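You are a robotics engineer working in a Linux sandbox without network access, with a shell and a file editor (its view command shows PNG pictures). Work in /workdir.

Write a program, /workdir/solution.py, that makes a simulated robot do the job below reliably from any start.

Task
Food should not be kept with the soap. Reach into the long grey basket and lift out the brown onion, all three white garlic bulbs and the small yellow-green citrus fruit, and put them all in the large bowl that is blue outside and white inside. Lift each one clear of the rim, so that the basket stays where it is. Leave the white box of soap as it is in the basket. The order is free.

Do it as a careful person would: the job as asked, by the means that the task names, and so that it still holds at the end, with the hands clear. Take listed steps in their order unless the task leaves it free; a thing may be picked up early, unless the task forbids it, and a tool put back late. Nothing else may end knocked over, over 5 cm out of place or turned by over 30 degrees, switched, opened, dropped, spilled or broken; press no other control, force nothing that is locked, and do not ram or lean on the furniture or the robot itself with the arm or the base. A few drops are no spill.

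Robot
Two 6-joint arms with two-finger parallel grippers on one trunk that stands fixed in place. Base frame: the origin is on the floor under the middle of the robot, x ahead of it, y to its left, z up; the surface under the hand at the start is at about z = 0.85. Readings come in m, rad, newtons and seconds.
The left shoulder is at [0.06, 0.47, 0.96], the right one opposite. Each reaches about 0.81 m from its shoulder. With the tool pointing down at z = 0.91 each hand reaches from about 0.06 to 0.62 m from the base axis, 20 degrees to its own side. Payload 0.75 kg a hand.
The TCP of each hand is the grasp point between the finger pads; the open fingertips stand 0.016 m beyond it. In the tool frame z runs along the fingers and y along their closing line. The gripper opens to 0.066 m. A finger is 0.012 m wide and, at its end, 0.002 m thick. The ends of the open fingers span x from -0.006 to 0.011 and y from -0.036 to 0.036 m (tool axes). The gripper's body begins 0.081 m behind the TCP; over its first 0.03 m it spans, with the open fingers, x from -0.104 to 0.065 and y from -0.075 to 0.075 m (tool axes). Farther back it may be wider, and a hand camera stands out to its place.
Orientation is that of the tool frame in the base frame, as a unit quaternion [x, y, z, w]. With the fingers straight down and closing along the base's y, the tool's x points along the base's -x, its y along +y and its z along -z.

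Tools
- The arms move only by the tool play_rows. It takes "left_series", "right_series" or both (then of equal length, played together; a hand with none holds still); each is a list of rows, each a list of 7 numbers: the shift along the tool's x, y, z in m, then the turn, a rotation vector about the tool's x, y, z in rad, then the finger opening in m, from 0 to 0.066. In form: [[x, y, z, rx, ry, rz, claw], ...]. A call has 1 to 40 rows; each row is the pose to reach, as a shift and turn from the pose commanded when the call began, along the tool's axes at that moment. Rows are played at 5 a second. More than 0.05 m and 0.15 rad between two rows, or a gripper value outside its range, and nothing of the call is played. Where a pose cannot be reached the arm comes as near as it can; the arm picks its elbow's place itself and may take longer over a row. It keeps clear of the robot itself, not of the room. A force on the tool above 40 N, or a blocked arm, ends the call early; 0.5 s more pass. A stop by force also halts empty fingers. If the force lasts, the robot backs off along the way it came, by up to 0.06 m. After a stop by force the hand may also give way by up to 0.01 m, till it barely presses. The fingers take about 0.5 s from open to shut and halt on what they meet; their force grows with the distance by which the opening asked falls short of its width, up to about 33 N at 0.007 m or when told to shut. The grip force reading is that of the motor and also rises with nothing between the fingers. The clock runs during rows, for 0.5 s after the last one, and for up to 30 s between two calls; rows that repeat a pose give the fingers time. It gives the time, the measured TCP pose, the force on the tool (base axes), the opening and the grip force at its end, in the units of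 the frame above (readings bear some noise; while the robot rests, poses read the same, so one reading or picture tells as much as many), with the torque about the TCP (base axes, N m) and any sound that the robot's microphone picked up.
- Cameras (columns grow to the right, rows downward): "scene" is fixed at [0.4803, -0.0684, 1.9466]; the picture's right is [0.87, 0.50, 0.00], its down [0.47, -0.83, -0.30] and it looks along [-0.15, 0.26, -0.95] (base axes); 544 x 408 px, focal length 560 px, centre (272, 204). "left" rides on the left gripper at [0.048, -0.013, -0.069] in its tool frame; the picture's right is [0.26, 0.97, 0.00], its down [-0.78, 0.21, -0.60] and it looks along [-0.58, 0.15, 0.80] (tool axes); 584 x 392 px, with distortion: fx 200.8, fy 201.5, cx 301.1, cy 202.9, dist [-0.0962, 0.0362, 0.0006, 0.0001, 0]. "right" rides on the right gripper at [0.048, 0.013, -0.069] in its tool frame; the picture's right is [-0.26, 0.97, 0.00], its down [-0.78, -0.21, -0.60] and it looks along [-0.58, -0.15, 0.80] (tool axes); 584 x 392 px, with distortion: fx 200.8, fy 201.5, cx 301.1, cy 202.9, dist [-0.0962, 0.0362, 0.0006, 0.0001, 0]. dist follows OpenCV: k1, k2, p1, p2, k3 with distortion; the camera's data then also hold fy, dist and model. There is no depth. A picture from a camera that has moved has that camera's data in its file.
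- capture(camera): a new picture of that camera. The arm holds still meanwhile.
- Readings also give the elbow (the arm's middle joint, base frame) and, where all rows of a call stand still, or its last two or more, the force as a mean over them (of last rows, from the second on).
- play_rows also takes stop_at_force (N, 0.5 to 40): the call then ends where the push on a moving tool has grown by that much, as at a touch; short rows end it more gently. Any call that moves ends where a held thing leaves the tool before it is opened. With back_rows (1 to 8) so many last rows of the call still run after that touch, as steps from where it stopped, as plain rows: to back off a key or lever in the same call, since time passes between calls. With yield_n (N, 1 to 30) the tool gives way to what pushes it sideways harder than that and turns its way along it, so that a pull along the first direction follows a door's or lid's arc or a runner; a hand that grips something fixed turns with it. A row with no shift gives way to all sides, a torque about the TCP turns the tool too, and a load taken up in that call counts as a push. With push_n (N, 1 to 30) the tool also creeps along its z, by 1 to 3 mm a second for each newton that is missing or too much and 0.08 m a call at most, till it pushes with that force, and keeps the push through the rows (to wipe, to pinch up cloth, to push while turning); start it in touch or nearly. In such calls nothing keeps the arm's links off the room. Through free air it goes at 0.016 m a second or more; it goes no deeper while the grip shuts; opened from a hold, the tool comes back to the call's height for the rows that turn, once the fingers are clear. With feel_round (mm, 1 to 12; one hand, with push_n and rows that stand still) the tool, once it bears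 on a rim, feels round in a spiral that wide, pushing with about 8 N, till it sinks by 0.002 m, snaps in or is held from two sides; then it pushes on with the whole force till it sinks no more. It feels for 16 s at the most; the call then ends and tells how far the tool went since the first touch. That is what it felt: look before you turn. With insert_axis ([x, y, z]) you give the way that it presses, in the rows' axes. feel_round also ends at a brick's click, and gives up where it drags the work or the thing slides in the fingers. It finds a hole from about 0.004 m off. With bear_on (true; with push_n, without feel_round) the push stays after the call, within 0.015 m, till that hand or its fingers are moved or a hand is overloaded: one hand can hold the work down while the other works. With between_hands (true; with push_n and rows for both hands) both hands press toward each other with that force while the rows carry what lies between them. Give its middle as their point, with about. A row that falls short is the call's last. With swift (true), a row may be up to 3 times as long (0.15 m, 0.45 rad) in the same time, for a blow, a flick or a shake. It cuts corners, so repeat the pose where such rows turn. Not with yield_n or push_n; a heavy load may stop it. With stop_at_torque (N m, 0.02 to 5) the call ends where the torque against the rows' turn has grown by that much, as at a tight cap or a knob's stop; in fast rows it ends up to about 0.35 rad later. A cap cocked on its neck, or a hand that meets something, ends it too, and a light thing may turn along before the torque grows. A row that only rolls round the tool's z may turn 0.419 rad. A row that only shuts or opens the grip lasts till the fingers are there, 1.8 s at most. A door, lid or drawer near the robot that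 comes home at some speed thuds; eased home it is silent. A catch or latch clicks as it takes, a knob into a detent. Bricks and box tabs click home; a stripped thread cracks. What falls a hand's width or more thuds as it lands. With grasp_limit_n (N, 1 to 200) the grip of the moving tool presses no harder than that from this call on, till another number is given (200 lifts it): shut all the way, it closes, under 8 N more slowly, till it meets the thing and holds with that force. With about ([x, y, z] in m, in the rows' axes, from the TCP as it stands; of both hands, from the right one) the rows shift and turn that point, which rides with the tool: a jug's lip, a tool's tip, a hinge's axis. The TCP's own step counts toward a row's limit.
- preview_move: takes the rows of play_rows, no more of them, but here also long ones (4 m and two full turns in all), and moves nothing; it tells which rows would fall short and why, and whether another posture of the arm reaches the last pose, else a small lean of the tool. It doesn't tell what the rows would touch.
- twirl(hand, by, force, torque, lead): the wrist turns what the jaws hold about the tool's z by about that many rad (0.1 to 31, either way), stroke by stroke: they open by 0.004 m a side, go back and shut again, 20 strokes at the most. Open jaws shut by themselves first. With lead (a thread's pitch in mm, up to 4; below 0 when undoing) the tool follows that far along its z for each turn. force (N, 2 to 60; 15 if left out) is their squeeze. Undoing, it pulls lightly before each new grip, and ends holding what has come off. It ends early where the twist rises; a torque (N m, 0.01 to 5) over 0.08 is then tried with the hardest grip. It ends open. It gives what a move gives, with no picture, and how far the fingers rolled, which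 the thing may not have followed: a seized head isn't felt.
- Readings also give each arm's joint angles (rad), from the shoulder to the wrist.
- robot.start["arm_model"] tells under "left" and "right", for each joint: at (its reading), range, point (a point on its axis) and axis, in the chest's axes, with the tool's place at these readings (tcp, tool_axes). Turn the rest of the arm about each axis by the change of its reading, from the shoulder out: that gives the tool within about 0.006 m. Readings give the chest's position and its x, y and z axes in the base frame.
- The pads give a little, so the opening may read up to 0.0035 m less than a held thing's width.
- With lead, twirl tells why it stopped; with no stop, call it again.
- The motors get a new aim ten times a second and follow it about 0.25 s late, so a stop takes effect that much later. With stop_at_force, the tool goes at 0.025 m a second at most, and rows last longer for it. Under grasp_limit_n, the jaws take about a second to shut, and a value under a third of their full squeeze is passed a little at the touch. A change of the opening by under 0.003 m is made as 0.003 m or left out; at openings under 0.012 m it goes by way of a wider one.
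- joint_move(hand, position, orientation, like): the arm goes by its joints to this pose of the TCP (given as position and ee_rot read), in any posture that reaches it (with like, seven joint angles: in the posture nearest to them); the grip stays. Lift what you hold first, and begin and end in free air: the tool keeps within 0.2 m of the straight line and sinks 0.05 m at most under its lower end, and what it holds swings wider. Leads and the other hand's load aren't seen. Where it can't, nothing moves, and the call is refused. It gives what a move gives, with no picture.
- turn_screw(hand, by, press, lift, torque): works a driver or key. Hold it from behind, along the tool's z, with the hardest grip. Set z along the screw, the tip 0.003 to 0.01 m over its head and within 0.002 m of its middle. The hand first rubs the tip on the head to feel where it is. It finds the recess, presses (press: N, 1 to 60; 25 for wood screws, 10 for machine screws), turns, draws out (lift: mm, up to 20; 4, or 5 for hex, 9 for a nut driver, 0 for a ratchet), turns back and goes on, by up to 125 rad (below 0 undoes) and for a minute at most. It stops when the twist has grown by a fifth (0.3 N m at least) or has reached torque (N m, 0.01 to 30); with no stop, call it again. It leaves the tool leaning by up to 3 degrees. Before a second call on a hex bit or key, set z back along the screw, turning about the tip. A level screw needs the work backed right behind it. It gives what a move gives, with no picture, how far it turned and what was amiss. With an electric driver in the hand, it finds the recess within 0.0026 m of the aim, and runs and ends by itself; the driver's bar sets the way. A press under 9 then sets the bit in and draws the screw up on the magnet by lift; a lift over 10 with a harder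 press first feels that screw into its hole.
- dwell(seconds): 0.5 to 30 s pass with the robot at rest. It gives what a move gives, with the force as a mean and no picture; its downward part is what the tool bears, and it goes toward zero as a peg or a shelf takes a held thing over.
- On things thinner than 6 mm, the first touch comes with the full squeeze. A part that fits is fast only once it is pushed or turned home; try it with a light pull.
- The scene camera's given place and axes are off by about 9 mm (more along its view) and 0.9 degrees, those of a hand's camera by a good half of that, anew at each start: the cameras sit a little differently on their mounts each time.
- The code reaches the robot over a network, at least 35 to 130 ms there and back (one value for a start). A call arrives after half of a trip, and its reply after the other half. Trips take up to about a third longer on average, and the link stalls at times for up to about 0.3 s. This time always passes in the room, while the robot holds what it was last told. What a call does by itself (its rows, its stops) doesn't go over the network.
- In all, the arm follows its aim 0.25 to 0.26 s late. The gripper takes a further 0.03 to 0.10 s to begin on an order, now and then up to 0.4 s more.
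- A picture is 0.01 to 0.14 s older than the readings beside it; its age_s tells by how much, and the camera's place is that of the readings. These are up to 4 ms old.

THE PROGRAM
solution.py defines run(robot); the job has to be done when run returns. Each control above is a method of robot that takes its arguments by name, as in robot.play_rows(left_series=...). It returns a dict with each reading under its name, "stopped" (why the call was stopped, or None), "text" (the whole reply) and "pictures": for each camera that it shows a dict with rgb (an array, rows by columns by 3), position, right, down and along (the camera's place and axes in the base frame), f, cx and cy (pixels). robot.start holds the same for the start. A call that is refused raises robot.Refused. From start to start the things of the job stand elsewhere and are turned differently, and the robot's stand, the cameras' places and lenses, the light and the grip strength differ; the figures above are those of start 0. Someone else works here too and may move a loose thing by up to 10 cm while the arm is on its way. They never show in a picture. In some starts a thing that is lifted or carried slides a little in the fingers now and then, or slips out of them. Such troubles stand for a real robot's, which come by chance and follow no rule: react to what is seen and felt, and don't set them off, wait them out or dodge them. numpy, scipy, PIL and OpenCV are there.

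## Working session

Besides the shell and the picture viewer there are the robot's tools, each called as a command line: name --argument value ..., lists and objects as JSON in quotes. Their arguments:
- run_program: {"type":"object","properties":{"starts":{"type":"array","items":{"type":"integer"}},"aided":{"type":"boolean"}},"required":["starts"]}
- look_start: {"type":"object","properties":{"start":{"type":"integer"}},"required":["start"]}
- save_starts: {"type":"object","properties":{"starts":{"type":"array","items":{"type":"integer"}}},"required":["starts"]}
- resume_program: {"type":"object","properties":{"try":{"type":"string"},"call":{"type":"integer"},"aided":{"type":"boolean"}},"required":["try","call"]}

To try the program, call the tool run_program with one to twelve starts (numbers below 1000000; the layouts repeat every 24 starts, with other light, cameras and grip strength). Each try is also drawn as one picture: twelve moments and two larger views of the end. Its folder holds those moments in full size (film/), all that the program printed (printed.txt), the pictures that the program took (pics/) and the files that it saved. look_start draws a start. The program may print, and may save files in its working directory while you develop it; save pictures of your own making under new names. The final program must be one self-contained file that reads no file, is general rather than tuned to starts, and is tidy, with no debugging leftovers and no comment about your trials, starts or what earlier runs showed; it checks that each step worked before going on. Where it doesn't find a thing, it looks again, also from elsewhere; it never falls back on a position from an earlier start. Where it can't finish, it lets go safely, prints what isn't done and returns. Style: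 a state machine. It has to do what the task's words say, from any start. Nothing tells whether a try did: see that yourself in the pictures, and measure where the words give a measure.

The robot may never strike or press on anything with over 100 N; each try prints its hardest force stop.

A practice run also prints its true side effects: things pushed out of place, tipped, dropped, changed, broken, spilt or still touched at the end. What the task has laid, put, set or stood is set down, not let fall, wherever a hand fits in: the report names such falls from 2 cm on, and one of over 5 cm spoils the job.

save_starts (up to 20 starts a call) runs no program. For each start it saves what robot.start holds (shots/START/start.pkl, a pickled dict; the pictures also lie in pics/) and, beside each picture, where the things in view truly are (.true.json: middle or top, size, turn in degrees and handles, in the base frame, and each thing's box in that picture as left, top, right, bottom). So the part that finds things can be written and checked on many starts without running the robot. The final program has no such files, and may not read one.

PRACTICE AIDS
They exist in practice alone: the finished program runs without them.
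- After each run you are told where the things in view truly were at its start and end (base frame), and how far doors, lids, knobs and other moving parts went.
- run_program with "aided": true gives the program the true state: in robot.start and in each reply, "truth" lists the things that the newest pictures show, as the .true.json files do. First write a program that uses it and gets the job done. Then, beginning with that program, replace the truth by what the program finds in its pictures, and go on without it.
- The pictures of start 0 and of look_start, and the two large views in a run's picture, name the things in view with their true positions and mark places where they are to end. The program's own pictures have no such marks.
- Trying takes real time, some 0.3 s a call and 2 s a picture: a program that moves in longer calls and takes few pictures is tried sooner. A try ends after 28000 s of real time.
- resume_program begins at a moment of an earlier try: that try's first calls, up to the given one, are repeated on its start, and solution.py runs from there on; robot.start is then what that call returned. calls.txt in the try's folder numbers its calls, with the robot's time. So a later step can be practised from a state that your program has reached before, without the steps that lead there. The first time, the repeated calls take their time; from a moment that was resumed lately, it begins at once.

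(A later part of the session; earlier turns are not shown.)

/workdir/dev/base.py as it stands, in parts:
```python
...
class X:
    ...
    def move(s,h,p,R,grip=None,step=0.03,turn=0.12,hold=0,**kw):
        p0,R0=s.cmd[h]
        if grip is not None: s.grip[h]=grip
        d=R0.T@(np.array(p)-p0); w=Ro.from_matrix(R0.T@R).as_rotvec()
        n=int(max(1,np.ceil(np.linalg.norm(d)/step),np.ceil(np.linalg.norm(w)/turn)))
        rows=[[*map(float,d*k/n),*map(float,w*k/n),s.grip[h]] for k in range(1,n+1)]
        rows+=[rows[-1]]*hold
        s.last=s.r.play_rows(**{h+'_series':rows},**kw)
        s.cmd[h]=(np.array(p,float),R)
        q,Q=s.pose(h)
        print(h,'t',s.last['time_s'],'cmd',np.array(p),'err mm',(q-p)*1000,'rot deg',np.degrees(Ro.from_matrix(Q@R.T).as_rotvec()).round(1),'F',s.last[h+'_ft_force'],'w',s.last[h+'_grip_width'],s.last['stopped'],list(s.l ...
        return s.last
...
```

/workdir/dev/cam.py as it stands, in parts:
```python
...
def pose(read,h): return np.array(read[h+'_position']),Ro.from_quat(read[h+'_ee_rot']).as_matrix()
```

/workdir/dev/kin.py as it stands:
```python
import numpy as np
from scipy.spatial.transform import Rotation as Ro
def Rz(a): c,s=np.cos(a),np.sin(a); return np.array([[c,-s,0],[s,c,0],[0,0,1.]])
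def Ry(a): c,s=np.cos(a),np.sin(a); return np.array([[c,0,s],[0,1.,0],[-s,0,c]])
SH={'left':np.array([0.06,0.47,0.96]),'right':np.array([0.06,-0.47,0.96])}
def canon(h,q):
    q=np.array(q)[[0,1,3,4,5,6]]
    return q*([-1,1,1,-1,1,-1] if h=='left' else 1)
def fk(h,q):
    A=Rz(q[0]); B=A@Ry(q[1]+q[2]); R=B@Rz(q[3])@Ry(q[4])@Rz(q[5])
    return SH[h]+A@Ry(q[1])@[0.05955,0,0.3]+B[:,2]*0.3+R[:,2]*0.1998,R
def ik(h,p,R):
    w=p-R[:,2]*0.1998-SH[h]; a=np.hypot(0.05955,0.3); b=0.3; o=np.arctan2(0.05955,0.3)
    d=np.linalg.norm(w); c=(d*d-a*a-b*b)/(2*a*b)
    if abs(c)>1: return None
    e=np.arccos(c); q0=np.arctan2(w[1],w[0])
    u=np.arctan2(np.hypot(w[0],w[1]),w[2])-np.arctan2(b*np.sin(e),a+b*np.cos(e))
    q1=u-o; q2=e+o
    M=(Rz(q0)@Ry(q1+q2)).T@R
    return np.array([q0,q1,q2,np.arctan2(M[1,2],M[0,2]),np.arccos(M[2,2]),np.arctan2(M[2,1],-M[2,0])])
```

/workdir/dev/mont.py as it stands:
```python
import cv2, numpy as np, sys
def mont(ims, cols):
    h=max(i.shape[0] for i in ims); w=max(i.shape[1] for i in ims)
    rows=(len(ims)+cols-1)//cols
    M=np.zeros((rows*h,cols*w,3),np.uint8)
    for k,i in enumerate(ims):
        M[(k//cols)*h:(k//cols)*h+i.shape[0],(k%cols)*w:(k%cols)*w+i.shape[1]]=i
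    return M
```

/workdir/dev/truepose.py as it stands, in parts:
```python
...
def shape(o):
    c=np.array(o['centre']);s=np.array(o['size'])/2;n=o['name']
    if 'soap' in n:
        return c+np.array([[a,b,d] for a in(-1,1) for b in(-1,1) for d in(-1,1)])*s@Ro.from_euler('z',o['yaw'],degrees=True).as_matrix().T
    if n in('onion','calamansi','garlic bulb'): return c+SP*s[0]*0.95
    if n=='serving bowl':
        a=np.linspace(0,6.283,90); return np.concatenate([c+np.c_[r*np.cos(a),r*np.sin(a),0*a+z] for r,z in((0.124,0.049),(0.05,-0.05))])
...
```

View /workdir/view/a.png

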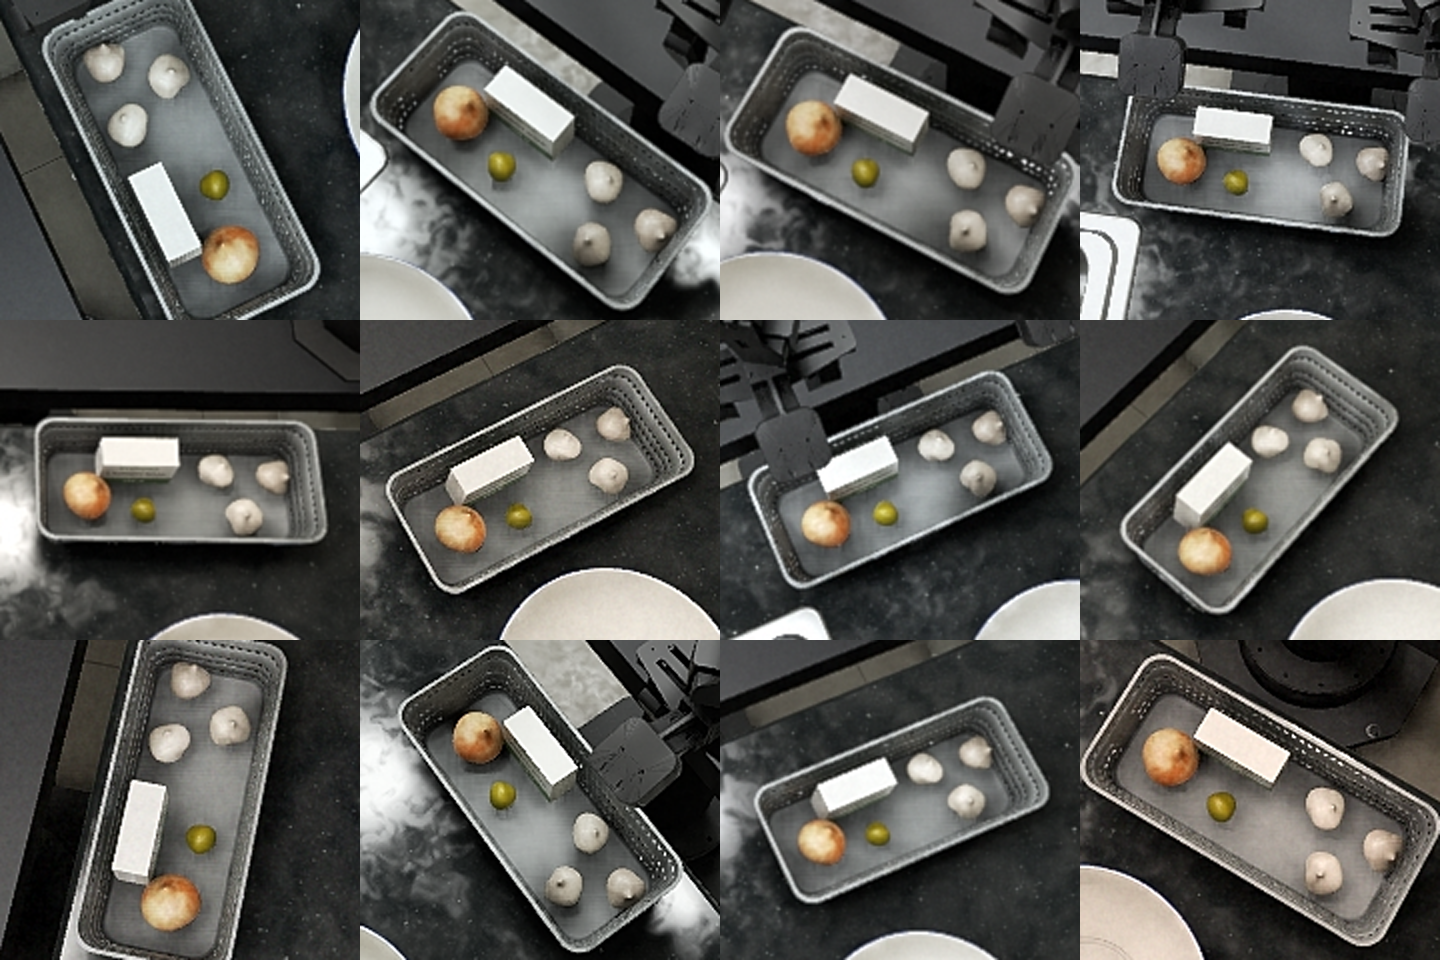

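```bash
cd /workdir; mkdir -p src; cat > src/a_head.py <<'E'
"""Moves the onion, the three garlic bulbs and the citrus fruit from the basket to the bowl.

The scene camera gives the layout.  The hand's camera then ties the hand to the rim of the
basket or of the bowl and guides the fingers.  Lengths are in metres, angles in radians.
"""
import copy
from collections import namedtuple

import cv2
import numpy as np
from scipy import ndimage
from scipy.spatial.transform import Rotation

# The things.
COUNTER_Z = 0.85
RADIUS = {"onion": 0.028, "garlic": 0.0195, "citrus": 0.0145}
WANTED = {"citrus": 1, "onion": 1, "garlic": 3}
BASKET_RIM = (0.158, 0.0685, 0.02)
BASKET_RIM_Z = 0.919
BASKET_FLOOR_Z = 0.854
SOAP_HALF = (0.044, 0.017)
SOAP_TOP_Z = 0.915
BOWL_RADIUS = 0.123
BOWL_RIM_Z = 0.949

UP = np.array([0.0, 0.0, 1.0])


def turn(vector):
    return Rotation.from_rotvec(vector).as_matrix()


def turn_z(angle):
    return turn(UP * angle)


def rotvec(matrix):
    return Rotation.from_matrix(matrix).as_rotvec()


def unit(vectors):
    return vectors / (np.linalg.norm(vectors, axis=-1, keepdims=True) + 1e-12)


E
cat > src/b_view.py <<'E'
# ---------------------------------------------------------------- pictures

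class View:
    """A picture, split into brightness and colour, with its camera."""

    def __init__(self, picture):
        self.position = np.array(picture["position"], float)
        axes = np.column_stack([picture["right"], picture["down"], picture["along"]])
        self.axes = Rotation.from_matrix(axes).as_matrix()
        self.focal = np.array([picture["f"], picture.get("fy", picture["f"])])
        self.centre = np.array([picture["cx"], picture["cy"]]) - 0.5
        self.dist = np.array(picture.get("dist", np.zeros(5)), float)
        rgb = cv2.GaussianBlur(np.asarray(picture["rgb"], np.float32), (0, 0), 0.6)
        self.grey = rgb.mean(axis=2)
        self.light = np.log(self.grey + 20)
        logs = np.log(rgb + 8)
        red, yellow = logs[..., 0] - logs[..., 1], logs[..., 1] - logs[..., 2]
        neutral = (self.grey > 50) & (self.grey < 240) & (np.hypot(red, yellow) < 0.3)
        neutral = neutral if neutral.any() else ~neutral
        self.red = red - np.median(red[neutral])
        self.yellow = yellow - np.median(yellow[neutral])
        self.hidden = np.zeros(self.grey.shape, np.float32)

    def placed(self, position, axes):
        other = copy.copy(self)
        other.position, other.axes = position, axes
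        return other

    def project(self, points):
        """Pixels of points; those outside the lens's field land far off the picture."""
        local = (points - self.position) @ self.axes
        depth = np.maximum(local[..., 2], 1e-4)
        x, y = local[..., 0] / depth, local[..., 1] / depth
        r2 = np.minimum(x * x + y * y, 5.0)
        k1, k2, p1, p2, k3 = self.dist
        gain = 1 + r2 * (k1 + r2 * (k2 + r2 * k3))
        bent = np.stack([x * gain + 2 * p1 * x * y + p2 * (r2 + 2 * x * x),
                         y * gain + 2 * p2 * x * y + p1 * (r2 + 2 * y * y)], axis=-1)
        return np.clip(bent * self.focal + self.centre, -5000, 5000)

    def read(self, image, pixels):
        """Values of an image at pixels; NaN where these are off the picture or hidden."""
        masked = np.where(self.hidden > 0, np.nan, image).astype(np.float32)
        where = [pixels[..., 1].ravel(), pixels[..., 0].ravel()]
        values = ndimage.map_coordinates(masked, where, order=1, cval=np.nan, prefilter=False)
        return values.reshape(pixels.shape[:-1])

    def hiding(self, *solids, margin=2):
        """The same view without the pixels that the given convex sets of points cover."""
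        other = copy.copy(self)
        mask = np.zeros(self.grey.shape, np.uint8)
        for points in solids:
            ahead = points[(points - self.position) @ self.axes[:, 2] > 0.004]
            if len(ahead) > 2:
                hull = cv2.convexHull(np.round(self.project(ahead)).astype(np.int32))
                cv2.fillConvexPoly(mask, hull, 1)
        mask = cv2.dilate(mask, np.ones((2 * margin + 1,) * 2, np.uint8))
        other.hidden = np.maximum(self.hidden, mask)
        return other

    def evidence(self, kind):
        """An image in which food of this kind is bright against its surroundings."""
        citrus = ramp(self.yellow, 0.3, 0.8) * ramp(self.red, -0.2, -0.05)
        citrus = citrus * ramp(self.yellow - 3 * self.red, 0.0, 0.3)
        if kind == "citrus":
            return citrus
        if kind == "onion":
            orange = ramp(self.red + self.yellow, 0.14, 0.36) * ramp(self.red, 0.02, 0.08)
            return orange * (1 - citrus)
        return 2.5 * self.light + 2.0 * np.clip(self.red + self.yellow, 0.0, 0.12)


def ramp(values, low, high):
    return np.clip((values - low) / (high - low), 0.0, 1.0)


def ground_grid(middle, half, step, z):
    """Points of a level square grid, indexed by x and y."""
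    xs, ys = (np.arange(m - h, m + h + step / 2, step) for m, h in zip(middle[:2], half))
    x, y = np.meshgrid(xs, ys, indexing="ij")
    return np.stack([x, y, np.full_like(x, z)], axis=-1)


def rounded_box(half_x, half_y, corner, spacing):
    """Points round a level rectangle with round corners, and their outward normals."""
    points, normals = [], []
    for quarter in range(4):
        a, b = (half_x, half_y) if quarter % 2 == 0 else (half_y, half_x)
        side = np.arange(corner - b + spacing / 2, b - corner, spacing)
        arc = np.arange(spacing / 2, corner * np.pi / 2, spacing) / max(corner, 1e-9)
        out = np.column_stack([np.cos(arc), np.sin(arc), 0 * arc])
        spin = turn_z(quarter * np.pi / 2).T
        points += [np.column_stack([0 * side + a, side, 0 * side]) @ spin,
                   ([a - corner, b - corner, 0] + corner * out) @ spin]
        normals += [np.tile(spin[0], (len(side), 1)), out @ spin]
    return np.concatenate(points), np.concatenate(normals)


def ball_outline(view, centres, count):
    """Unit vectors across the line of sight, all round each centre."""
    sight = unit(centres - view.position)
    first = unit(np.cross(sight, view.axes[:, 1]))
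    second = np.cross(sight, first)
    angles = np.linspace(0, 2 * np.pi, count, endpoint=False)[:, None]
    return first[..., None, :] * np.cos(angles) + second[..., None, :] * np.sin(angles)


Outline = namedtuple("Outline", "points normals image line contrast")
Fit = namedtuple("Fit", "values support seen")


def find_edges(view, outline, reach):
    """Pixels of the edges (or light lines) nearest an outline, with normals and weights."""
    pixels = view.project(outline.points)
    tangents = np.cross(outline.normals, UP) if outline.line is not None else None
    stride = view.project(outline.points + 0.001 * outline.normals) - pixels
    normals = unit(stride)
    if tangents is not None:
        along = unit(view.project(outline.points + 0.001 * tangents) - pixels)
        normals = unit(stride - along * np.sum(stride * along, axis=1, keepdims=True))
    offsets = np.arange(-reach, reach + 0.25, 0.5)
    probes = pixels[:, None] + offsets[:, None] * normals[:, None]
    gap = np.full(len(pixels), 1.5)
    if outline.line:
        gap = np.clip(np.sum(stride * normals, axis=1) * outline.line * 1000, 2.0, 14.0)
    aside = (gap[:, None] * normals)[:, None]
    inner, outer = (view.read(outline.image, probes + s * aside) for s in (-1, 1))
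    if outline.line:
        middle = sum(view.read(outline.image, probes + s * aside) for s in (-0.3, 0, 0.3)) / 3
        response = np.minimum(middle - 0.5 * (inner + outer), 2.5 * (middle - np.fmax(inner, outer)))
    else:
        response = inner - outer
    seen = np.isfinite(response[:, len(offsets) // 2])
    response = np.nan_to_num(response, nan=-1.0)
    best = np.argmax(response * (1 - 0.4 * (offsets / reach) ** 2), axis=1)
    rows = np.arange(len(pixels))
    weights = ramp(response[rows, best] / outline.contrast, 0.4, 1.0) * seen
    return probes[rows, best], normals, weights, seen


def fit_outlines(model, start, spread, reaches, prior=None, noise=4.0):
    """Fits values so that model(values), a view and its outlines, lies on the picture's edges."""
    values, spread = np.array(start, float), np.array(spread, float)
    prior = values.copy() if prior is None else prior

    def pixels_at(trial):
        view, outlines = model(trial)
        return view.project(np.concatenate([o.points for o in outlines]))

    for reach in reaches:
        view, outlines = model(values)
        found = [find_edges(view, outline, reach) for outline in outlines]
        edges, normals, weights, seen = (np.concatenate(part) for part in zip(*found))
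        pixels = pixels_at(values)
        slopes = np.column_stack([np.sum((pixels_at(values + step) - pixels) * normals, axis=1)
                                  for step in np.diag(spread * 0.01)]) * 100
        misses = np.sum((edges - pixels) * normals, axis=1)
        change = np.zeros(len(values))
        for width in np.geomspace(reach, max(0.25 * reach, 0.8), 5):
            trust = weights / (1 + ((misses - slopes @ change) / width) ** 2) ** 2 / noise ** 2
            change = np.linalg.solve(slopes.T @ (slopes * trust[:, None]) + np.eye(len(values)),
                                     slopes.T @ (misses * trust) + (prior - values) / spread)
        values += change * spread
    agree = weights * (np.abs(misses - slopes @ change) < 0.5 * reach)
    return Fit(values, agree.sum() / max(seen.sum(), 1), seen.mean())


E
cat > src/c_things.py <<'E'
# ---------------------------------------------------------------- finding things

COUNTER_MIDDLE, COUNTER_HALF = (0.52, 0.08), (0.46, 0.52)


class Flat:
    """A thing whose level top outline is known; its pose is x, y and yaw."""

    def __init__(self, pose):
        self.pose = np.array(pose, float)
        self.centre = np.array([pose[0], pose[1], self.TOP])
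        self.axes = turn_z(pose[2])

    def local(self, points):
        return (points - self.centre) @ self.axes

    def outline(self, view):
        points, normals = self.SHAPE
        return Outline(self.centre + points @ self.axes.T, normals @ self.axes.T,
                       view.light, self.LINE, self.CONTRAST)

    @classmethod
    def find(cls, view, middle=COUNTER_MIDDLE, half=COUNTER_HALF):
        """Tries the outline at every place and turn, then fits the best; None if none fits."""
        step = 0.002
        grid = ground_grid(middle, half, step, cls.TOP)
        plan = view.read(view.light, view.project(grid))
        maps = cls.edge_maps(plan)
        trials = []
        for yaw in cls.YAWS:
            points, normals = (part @ turn_z(yaw).T for part in cls.SHAPE)
            size = int(np.abs(points).max() / step) + 2
            cells = np.round(points[:, :2] / step).astype(int) + size
            score = 0
            for image, weights in zip(maps, cls.edge_weights(normals)):
                kernel = np.zeros((2 * size + 1,) * 2, np.float32)
                np.add.at(kernel, tuple(cells.T), weights)
                score = score + cv2.filter2D(image, -1, kernel, borderType=cv2.BORDER_CONSTANT)
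            best = np.unravel_index(np.argmax(score), score.shape)
            trials.append((score[best], *grid[best][:2], yaw))
        fits = [fit_outlines(lambda pose: (view, [cls(pose).outline(view)]), trial[1:],
                             (0.02, 0.02, 0.2), (4, 3, 2, 2))
                for trial in sorted(trials, reverse=True)[:3]]
        fit = max(fits, key=lambda f: f.support * f.seen)
        found = cls(fit.values)
        found.fit = fit
        return found if fit.support > cls.SUPPORT and fit.seen > 0.5 else None

    @staticmethod
    def edge_maps(plan):
        slopes = np.nan_to_num(np.gradient(cv2.GaussianBlur(plan, (0, 0), 1.0)))
        return list((slopes / (np.hypot(*slopes) + 0.05)).astype(np.float32))

    @staticmethod
    def edge_weights(normals):
        return [-normals[:, 0], -normals[:, 1]]


class Bowl(Flat):
    TOP, LINE, CONTRAST, SUPPORT = BOWL_RIM_Z, 0.0, 0.3, 0.7
    SHAPE = rounded_box(BOWL_RADIUS, BOWL_RADIUS, BOWL_RADIUS, 0.005)
    YAWS = (0.0,)


class Soap(Flat):
    TOP, LINE, CONTRAST, SUPPORT = SOAP_TOP_Z, 0.0, 0.12, 0.6
    SHAPE = rounded_box(*SOAP_HALF, 0.0, 0.003)
    YAWS = np.radians(np.arange(0, 180, 6))

    def corners(self):
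        signs = np.array([(x, y, z) for x in (-1, 1) for y in (-1, 1) for z in (-1, 0)])
        return self.centre + signs * [*SOAP_HALF, SOAP_TOP_Z - BASKET_FLOOR_Z] @ self.axes.T


class Basket(Flat):
    TOP, LINE, CONTRAST, SUPPORT = BASKET_RIM_Z, 0.005, 0.15, 0.55
    SHAPE = rounded_box(*BASKET_RIM, 0.005)
    YAWS = np.radians(np.arange(0, 180, 2))

    @staticmethod
    def edge_maps(plan):
        lines = cv2.GaussianBlur(plan, (0, 0), 0.8) - cv2.GaussianBlur(plan, (0, 0), 2.5)
        return [cv2.GaussianBlur(np.clip(np.nan_to_num(lines), -0.1, 0.15), (0, 0), 0.8)]

    @staticmethod
    def edge_weights(normals):
        return [np.ones(len(normals))]


def ball_scores(view, kind, centres):
    """How well a ball of this kind of food at each centre matches the picture, up to 1."""
    spokes = ball_outline(view, centres, 20) * RADIUS[kind]
    image = view.evidence(kind)
    core, inner, outer = (view.read(image, view.project(centres[..., None, :] + share * spokes))
                          for share in (0.3, 0.72, 1.3))
    contrast = np.clip(np.minimum(inner, core + 0.3) - outer, -1, 1)
    seen = np.isfinite(contrast).sum(axis=-1)
    return np.nansum(contrast, axis=-1) / np.maximum(seen, 13)


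def find_balls(view, kind, grid, least):
    """Centres on the grid that match this kind of food, the best first, with their scores."""
    scores = ball_scores(view, kind, grid)
    found = []
    while len(found) < 8 and scores.max() > least:
        best = np.unravel_index(np.argmax(scores), scores.shape)
        found.append((grid[best], scores[best]))
        scores[np.linalg.norm(grid - grid[best], axis=-1) < 1.5 * RADIUS[kind]] = -1
    return found


def fit_ball(view, kind, centre, height_spread):
    """Fits centre and radius of a piece of food to its outline."""
    image = view.evidence(kind)

    def model(values):
        spokes = ball_outline(view, values[:3], 48)
        cone = values[3] / np.sqrt(1 - (values[3] / np.linalg.norm(values[:3] - view.position)) ** 2)
        return view, [Outline(values[:3] + cone * spokes, spokes, image, None, 0.3)]

    size = view.focal[0] * RADIUS[kind] / np.linalg.norm(centre - view.position)
    reaches = [max(2.0, share * size) for share in (0.4, 0.3, 0.2, 0.2)]
    spread = (0.02, 0.02, height_spread, 0.04 * RADIUS[kind])
    return fit_outlines(model, (*centre, RADIUS[kind]), spread, reaches)


E
cat src/a_head.py src/b_view.py src/c_things.py > dev/lib.py
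cat > dev/t_scene.py <<'E'
import sys,time; sys.path.insert(0,'dev')
from lib import *
import pickle,json
np.set_printoptions(precision=1,suppress=True,linewidth=200)
for s in range(int(sys.argv[1]),int(sys.argv[2])):
    st=pickle.load(open(f'shots/{s}/start.pkl','rb')); T=json.load(open(f'shots/{s}/pics/000_scene.true.json'))['things']
    g=lambda n:[np.array(o.get('top') or o['centre']) for o in T if n in o['name']]
    t=time.time(); v=View(st['pictures']['scene'])
    B=Basket.find(v); W=Bowl.find(v)
    if B is None or W is None: print(s,B,W); continue
    S=Soap.find(v,B.centre,(0.2,0.2)); e=(B.centre-g('basket')[0])[:2]
    rel=lambda p,n:min([(p-q)[:2]-e for q in g(n)],key=np.linalg.norm)*1000
    out=[s,e*1000,round(np.degrees(B.pose[2])-90,1),'%.2f'%B.fit.support,'bowl',rel(W.centre,'bowl'),'%.2f'%W.fit.support]
    if S: out+=['soap',rel(S.centre,'soap'),'%.2f'%S.fit.support]; v=v.hiding(S.corners(),margin=1)
    for k,n in(('onion','onion'),('citrus','cala'),('garlic','garlic')):
        for c,sc in find_balls(v,k,ground_grid(B.centre,(0.09,0.17),0.003,BASKET_FLOOR_Z+RADIUS[k]*.9),0.3):
            f=fit_ball(v,k,c,0.001); r=rel(f.values[:3],n)
            out+=[k[0],r.round() if np.abs(r).max()<10 else 'X','%.2f/%.1f'%(sc,f.support)]
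    print(*out,'%.1fs'%(time.time()-t))
E
python3 dev/t_scene.py 0 24
```

```text
0 None <lib.Bowl object at 0x7f2a172d4b90>
1 None <lib.Bowl object at 0x7f29fe088130>
2 None <lib.Bowl object at 0x7f29fe0883d0>
3 None <lib.Bowl object at 0x7f29fe088210>
4 None <lib.Bowl object at 0x7f29fe088590>
5 None None
6 [-4.5 -7.3] 1.9 0.61 bowl [-3.2  2.1] 1.00 soap [ 0.1 -0.1] 1.00 o [-0. -0.] 0.88/1.0 c [-2. -0.] 0.97/1.0 g [-2. -1.] 1.00/1.0 g [-4. -3.] 1.00/0.8 g X 0.99/0.9 g [-3. -1.] 0.99/0.9 g X 0.70/0.6 g X 0.58/0.5 g X 0.54/0.5 g X 0.54/0.5 1.1s
7 None None
8 [  3.7 -16.9] 1.2 0.58 bowl [-1.6  7. ] 1.00 soap [5.2 1.3] 1.00 o [8. 2.] 0.88/1.0 c [3. 1.] 0.98/1.0 g [ 3. -0.] 1.00/0.9 g [-0. -2.] 1.00/0.8 g X 0.99/0.8 g [-0.  2.] 0.91/0.9 g X 0.65/0.5 g X 0.61/0.6 g X 0.53/0.4 g X 0.53/0.6 1.1s
9 <lib.Basket object at 0x7f29fe0c4d10> None
10 None <lib.Bowl object at 0x7f29fe088ad0>
11 None None
12 None None
13 [-12.2   2.8] 1.0 0.66 bowl [-5.3 -0.8] 1.00 soap [0.2 1.3] 1.00 o [2. 3.] 0.92/1.0 c [-2.  1.] 0.94/1.0 g [-2. -1.] 1.00/1.0 g [-5. -4.] 1.00/0.8 g X 0.95/0.7 g [-3. -0.] 0.90/1.0 g X 0.67/0.7 g X 0.61/0.6 g X 0.59/0.5 g X 0.57/0.5 1.0s
14 None None
15 None None
16 <lib.Basket object at 0x7f29fe0c41d0> None
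17 None None
18 <lib.Basket object at 0x7f29fe0c5bb0> None
19 None <lib.Bowl object at 0x7f29fe0888a0>
20 None None
21 None <lib.Bowl object at 0x7f29fe088130>
22 None <lib.Bowl object at 0x7f29fe088590>
23 None None
```

```bash
cd /workdir; python3 - <<'E'
import sys,time; sys.path.insert(0,'dev')
from lib import *
from mont import mont
import pickle,json
np.set_printoptions(precision=3,suppress=True,linewidth=200)
ims=[]
for s in (0,5,7,14):
    st=pickle.load(open(f'shots/{s}/start.pkl','rb')); T=json.load(open(f'shots/{s}/pics/000_scene.true.json'))['things']
    g=lambda n:[np.array(o.get('top') or o['centre']) for o in T if n in o['name']]
    v=View(st['pictures']['scene'])
    Basket.SUPPORT=0;Bowl.SUPPORT=0
    B=Basket.find(v); W=Bowl.find(v)
    print(s,B and (B.pose,B.fit[1:]),W and (W.pose,W.fit[1:]),g('bowl')[0])
    if B is None: continue
    G=ground_grid((0,0),(0.18,0.09),0.0005,0)@B.axes.T+B.centre
    im=np.nan_to_num(v.read(v.grey,v.project(G))).astype(np.uint8); im=cv2.cvtColor(im,cv2.COLOR_GRAY2BGR)
    for p in Basket.SHAPE[0]: cv2.circle(im,(int((p[1]+0.09)/0.0005),int((p[0]+0.18)/0.0005)),1,(0,0,255),-1)
    ims.append(im)
cv2.imwrite('view/a.png',mont(ims,4))
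E
```

```text
0 (array([0.336, 0.188, 1.597]), (np.float64(0.5), np.float64(1.0))) (array([ 0.62 ,  0.219, -0.006]), (np.float64(0.8269230769230769), np.float64(1.0))) [0.617 0.211 0.858]
5 (array([0.337, 0.148, 1.546]), (np.float64(0.5465116279069767), np.float64(1.0))) (array([ 0.687,  0.124, -0.002]), (np.float64(0.5897435897435898), np.float64(1.0))) [0.683 0.121 0.858]
7 (array([0.394, 0.003, 1.577]), (np.float64(0.5), np.float64(1.0))) (array([ 0.695,  0.089, -0.003]), (np.float64(0.6666666666666666), np.float64(0.9038461538461539))) [0.682 0.095 0.858]
14 (array([0.28 , 0.064, 1.569]), (np.float64(0.33547700837601063), np.float64(1.0))) (array([ 0.677,  0.054, -0.002]), (np.float64(0.42948717948717946), np.float64(1.0))) [0.679 0.061 0.858]
```

View /workdir/view/a.png

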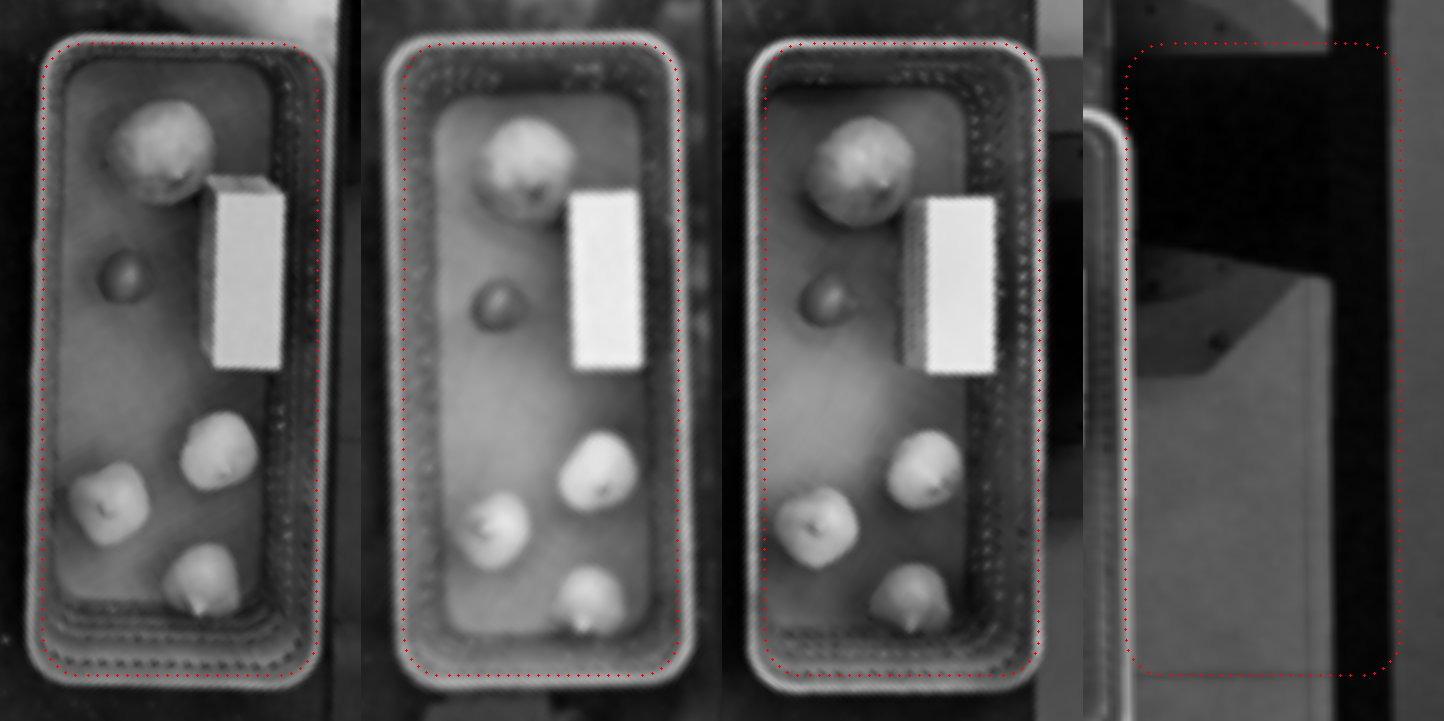

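```bash
cd /workdir; python3 - <<'E'
import sys,time; sys.path.insert(0,'dev')
from lib import *
import pickle,json
np.set_printoptions(precision=4,suppress=True,linewidth=200)
A=[]
for s in range(40):
    st=pickle.load(open(f'shots/{s}/start.pkl','rb')); T=json.load(open(f'shots/{s}/pics/000_scene.true.json'))['things']
    g=lambda n:[np.array(o.get('top') or o['centre']) for o in T if n in o['name']]
    v=View(st['pictures']['scene'])
    S=Soap.find(v,g('soap')[0],(0.09,0.09)); e=S.centre[:2]-g('soap')[0][:2]
    def mk(half,corner,z,line,con):
        P,N=rounded_box(*half,corner,0.005)
        def m(x):
            R=turn_z(x[2]); return v,[Outline((P+N*[x[3],x[4],0])@R.T+[x[0],x[1],z],N@R.T,v.light,line,con)]
        return m
    fb=fit_outlines(mk((0.161,0.0715),0.022,0.919,0.005,0.15),[*(g('basket')[0][:2]+e),np.pi/2,0,0],[.02,.02,.1,.01,.01],(5,4,3,2,2))
    fw=fit_outlines(mk((0.123,0.123),0.123,0.949,0.0,0.3),[*(g('bowl')[0][:2]+e),0,0,0],[.02,.02,.001,.01,.01],(8,5,4,3,2,2))
    fs=fit_outlines(mk(SOAP_HALF,0,0.915,0.0,0.12),[*S.pose,0,0],[.02,.02,.1,.01,.01],(3,2,2))
    A.append([*(fb.values[:2]-g('basket')[0][:2]-e),fb.values[2]-np.pi/2,*fb.values[3:],fb.support,*(fw.values[:2]-g('bowl')[0][:2]-e),fw.values[3:].mean(),fw.support,*fs.values[3:],*e])
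A=np.array(A); print('bx by yaw dl dw sup | wx wy dr sup | soap dl dw | e');print(np.percentile(A,[0,10,50,90,100],axis=0)); print(np.corrcoef(A[:,3],A[:,8])[0,1])
E
```

```text
bx by yaw dl dw sup | wx wy dr sup | soap dl dw | e
[[-0.0042 -0.0043 -0.0215 -0.004  -0.001   0.5399 -0.0077 -0.0076 -0.0001  0.6132 -0.0001 -0.     -0.0179 -0.0397]
 [-0.0023 -0.0014 -0.0125 -0.0013 -0.      0.818  -0.0047 -0.003   0.0005  0.994   0.0001  0.0002 -0.015  -0.0162]
 [-0.0012 -0.0003  0.0003 -0.0001  0.0004  0.9839 -0.0013  0.0005  0.0021  1.      0.0007  0.0008  0.0017 -0.0009]
 [ 0.0002  0.0004  0.0123  0.0024  0.0016  1.      0.0025  0.004   0.0035  1.      0.0019  0.0011  0.0155  0.0122]
 [ 0.001   0.0015  0.0196  0.0029  0.0021  1.      0.0047  0.0398  0.0048  1.      0.0042  0.0014  0.0213  0.019 ]]
0.735386756736608
```

```bash
cd /workdir; python3 - <<'E'
import re
s=open('src/a_head.py').read()
s=s.replace('BASKET_RIM = (0.158, 0.0685, 0.02)','BASKET_RIM = (0.161, 0.072, 0.022)').replace('BOWL_RADIUS = 0.123','BOWL_RADIUS = 0.1245')
open('src/a_head.py','w').write(s)
E
cat src/a_head.py src/b_view.py src/c_things.py > dev/lib.py
python3 - <<'E'
import sys,time; sys.path.insert(0,'dev')
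from lib import *
from mont import mont
import pickle,json
np.set_printoptions(precision=4,suppress=True,linewidth=200)
L5=pickle.load(open('runs/005_start22/log.pkl','rb')); L6=pickle.load(open('runs/006_start1/log.pkl','rb'));L4=pickle.load(open('runs/004_start22/log.pkl','rb'))
ims=[]
for l,c in ((L5[0],(0.623,0.005)),(L5[1],(0.623,0.005)),(L5[7],(0.623,0.005)),(L6[8],(0.601,0.107)),(L6[10],(0.601,0.107)),(L6[11],(0.601,0.107))):
    v=View(l['pic']); W=Bowl((*c,0))
    def m(x):
        u=v.placed(v.position+x[:3],turn(x[3:])@v.axes); return u,[W.outline(u)]
    rng=np.random.default_rng(0); sp=np.array([.012]*3+[.06]*3)
    fs=[fit_outlines(m,rng.normal(size=6)*sp*.7,sp,(20,12,8,5,3,2,2),prior=np.zeros(6),noise=2) for k in range(12)]
    f=max(fs,key=lambda f:f.support); u=m(f.values)[0]
    print(f.values[:3]*1000,np.degrees(f.values[3:]),f.support)
    d=unit((W.centre-u.position)*[1,1,0]); side=np.cross(UP,d)
    a=np.arange(-0.14,0.14,0.0005); z=np.arange(0.97,0.83,-0.0005); A,Z=np.meshgrid(a,z)
    G=W.centre*[1,1,0]+A[...,None]*side+Z[...,None]*UP
    uv=u.project(G).astype(np.float32); im=cv2.remap(l['pic']['rgb'],uv[...,0],uv[...,1],cv2.INTER_CUBIC)[:,:,::-1]
    im=(255*(im/255.)**0.6).astype(np.uint8).copy()
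    mask=((v.yellow<-0.12)|(v.grey>150)).astype(np.float32)
    th=np.linspace(0,6.283,72); out=[]
    for zz in np.arange(0.855,0.95,0.01):
        best=0
        for r in np.arange(0.02,0.13,0.001):
            P=np.c_[c[0]+r*np.cos(th),c[1]+r*np.sin(th),0*th+zz]
            if np.nanmean(u.read(mask,u.project(P)))>0.9: best=r
        out.append(best)
    print('   ',np.array(out)); ims.append(im)
cv2.imwrite('view/a.png',mont(ims[:4],2))
E
```

```text
[17.0685 15.4701 -7.779 ] [1.9746 2.7292 0.0064] 0.8389157026241987
    [0.059 0.068 0.078 0.088 0.097 0.107 0.111 0.116 0.115 0.109]
[11.3276  6.3799  0.0429] [ 1.4364  0.2852 -1.3538] 0.9615384615384616
    [0.06  0.068 0.079 0.091 0.102 0.109 0.115 0.119 0.122 0.124]
[ 5.5801 -1.2075 -9.408 ] [ 3.32   -2.0404 -0.9204] 0.9487179487179487
    [0.066 0.076 0.088 0.099 0.106 0.113 0.118 0.122 0.125 0.127]
[ 2.5562 -0.3332 -3.0809] [ 3.2925 -0.3311 -0.2121] 0.9166666666666666
    [0.064 0.076 0.087 0.097 0.106 0.113 0.118 0.122 0.125 0.127]
[-1.0722  1.3143 -2.85  ] [3.4168 0.7266 0.1714] 0.7951592665452224
    [0.091 0.095 0.099 0.104 0.108 0.112 0.096 0.059 0.058 0.058]
[-2.6543  1.4186 -4.0506] [ 3.4497  0.6589 -0.004 ] 0.7692307692307693
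    [0.098 0.101 0.104 0.107 0.11  0.095 0.079 0.049 0.048 0.048]
```

View /workdir/view/a.png

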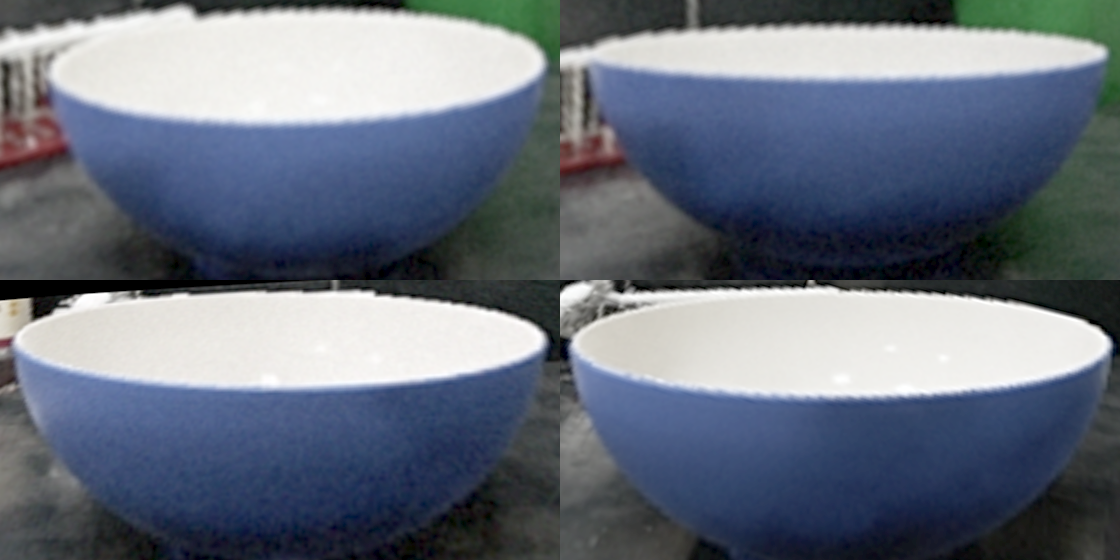

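```bash
cd /workdir; cat > dev/geo.py <<'E'
import sys; sys.path.insert(0,'dev')
from lib import *
from kin import Rz,Ry
DOWN=np.diag([-1.,1,-1])
def gripper(w,side=-1):
    h=w/2;P=[]
    for s in np.r_[np.linspace(0,0.064,9),0.074,0.084]:
        hx=0.004+0.36*s if s<0.065 else 0.022; t=min(s,0.064)
        for y in (h+0.08*t,h+0.003+0.35*t):
            for x in (-hx,0,hx): P+=[(x,y,0.016-s),(x,-y,0.016-s)]
    for z in(-0.068,-0.08,-0.093):
        for y in np.linspace(-0.073,0.073,13):
            hx=np.interp(abs(y),[0.02,0.073],[0.033,0.019]); P+=[(hx,y,z),(-hx,y,z),(0,y,z)]
    for x,z in((0.043,-0.075),(0.055,-0.066),(0.065,-0.079),(0.053,-0.088),(0.037,-0.077)):
        for y in(0.006,0.023): P.append((x,side*y,z))
    for x,z in((-0.06,-0.103),(-0.088,-0.094),(-0.104,-0.105),(-0.113,-0.13)):
        for y in(-0.021,0,0.021): P.append((x,y,z))
    return np.array(P)
PROF=np.array([(0,0.858),(0.044,0.858),(0.055,0.862),(0.066,0.868),(0.078,0.878),(0.088,0.888),(0.098,0.898),(0.105,0.908),(0.111,0.918),(0.116,0.93),(0.120,0.95),(0.125,0.95),(0.122,0.935),(0.109,0.905),(0.06,0.85)])
st=0.001; rr=np.arange(0,0.3,st); zz=np.arange(0.84,1.15,st)
m=np.zeros((len(rr),len(zz)),np.uint8); cv2.fillPoly(m,[np.round(np.c_[(np.r_[PROF[:,1],0.85]-0.84)/st,np.r_[PROF[:,0],0]/st]).astype(np.int32)],1)
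SD=(ndimage.distance_transform_edt(1-m)-ndimage.distance_transform_edt(m))*st
def bowl_d(P): return ndimage.map_coordinates(SD,[np.hypot(P[...,0],P[...,1])/st,(P[...,2]-0.84)/st],order=1,mode='nearest')
E
python3 - <<'E'
import sys; sys.path.insert(0,'dev')
from geo import *
for rb in (0.66,0.70,0.725,0.743):
  for kind,r in RADIUS.items():
    best=[]
    G=gripper(min(0.066,2*r+0.012))
    for roll in (-30,-15,0,15,30):
      for th in range(0,55,3):
        R=Ry(-np.radians(th))@Rz(np.radians(roll))@DOWN
        x,z=np.meshgrid(np.arange(-0.1,0.02,0.002),np.arange(0.87,0.96,0.002)); C=np.c_[x.ravel(),0*x.ravel(),z.ravel()]
        T=C-R[:,2]*0.006; w=T-R[:,2]*0.1998+[rb,0,-0.96]
        ok=(np.linalg.norm(w,axis=1)<0.603)&(bowl_d(C)>r+0.001); C=C[ok];T=T[ok]
        if not len(C): continue
        d=bowl_d(T[:,None]+(G@R.T)[None]); d[:,G[:,2]>-0.005]+=0.003
        ok=d.min(1)>0.005
        for c in C[ok]: best.append((c[2],c[0],th,roll))
    b=min(best); 
    zs=np.arange(0.86,0.97,0.001); rest=zs[bowl_d(np.c_[0*zs+b[1],0*zs,zs])>r][0]
    print(rb,kind,'above centre rest %.0f  free fall %.0f'%((b[0]-0.858-r)*1000,(b[0]-rest)*1000),'x %.3f tilt %d roll %d'%b[1:])
E
```

```text
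0.66 onion above centre rest 2  free fall 1 x -0.040 tilt 9 roll -15
0.66 garlic above centre rest 3  free fall 2 x -0.040 tilt 9 roll 15
0.66 citrus above centre rest -2  free fall 10 x -0.100 tilt 51 roll 0
0.7 onion above centre rest 2  free fall 2 x -0.014 tilt 27 roll 15
0.7 garlic above centre rest 3  free fall 2 x -0.008 tilt 30 roll 15
0.7 citrus above centre rest -2  free fall 10 x -0.100 tilt 51 roll 0
0.725 onion above centre rest 2  free fall 2 x 0.006 tilt 42 roll 15
0.725 garlic above centre rest 3  free fall 2 x 0.018 tilt 45 roll 15
0.725 citrus above centre rest -2  free fall 10 x -0.100 tilt 51 roll 0
0.743 onion above centre rest 8  free fall 8 x 0.016 tilt 51 roll 15
0.743 garlic above centre rest 17  free fall 16 x 0.016 tilt 51 roll 15
0.743 citrus above centre rest -2  free fall 10 x -0.100 tilt 51 roll 0
```

```bash
cd /workdir; python3 - <<'E'
import sys,time; sys.path.insert(0,'dev')
from lib import *
from mont import mont
import pickle
L5=pickle.load(open('runs/005_start22/log.pkl','rb')); L1=pickle.load(open('runs/006_start1/log.pkl','rb'));L3=pickle.load(open('runs/006_start3/log.pkl','rb'))
ims=[]
for l,h in ((L1[12],'left'),(L3[12],'left'),(L5[0],'right')):
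    v=View(l['pic']); p=np.array(l['read'][h+'_position']); R=Rotation.from_quat(l['read'][h+'_ee_rot']).as_matrix()
    im=l['pic']['rgb'][120:280,160:440,::-1]; im=(255*(im/255.)**0.5).astype(np.uint8); im=cv2.resize(im,None,fx=3,fy=3,interpolation=cv2.INTER_CUBIC)
    for sg in(-1,1):
        for x in(-1,1):
            for o in (0,1):
                P=np.array([(x*(0.004+0.36*s),sg*(0.033+(0.003+0.35*s if o else 0.08*s)),0.016-s) for s in(0,0.02,0.04)])
                uv=(v.project(p+P@R.T)+0.5-[160,120])*3
                cv2.polylines(im,[uv.astype(np.int32)],False,(0,0,255) if o else (0,200,0),1)
    ims.append(im)
cv2.imwrite('view/a.png',mont(ims,2))
E
```

```text
(no output)
```

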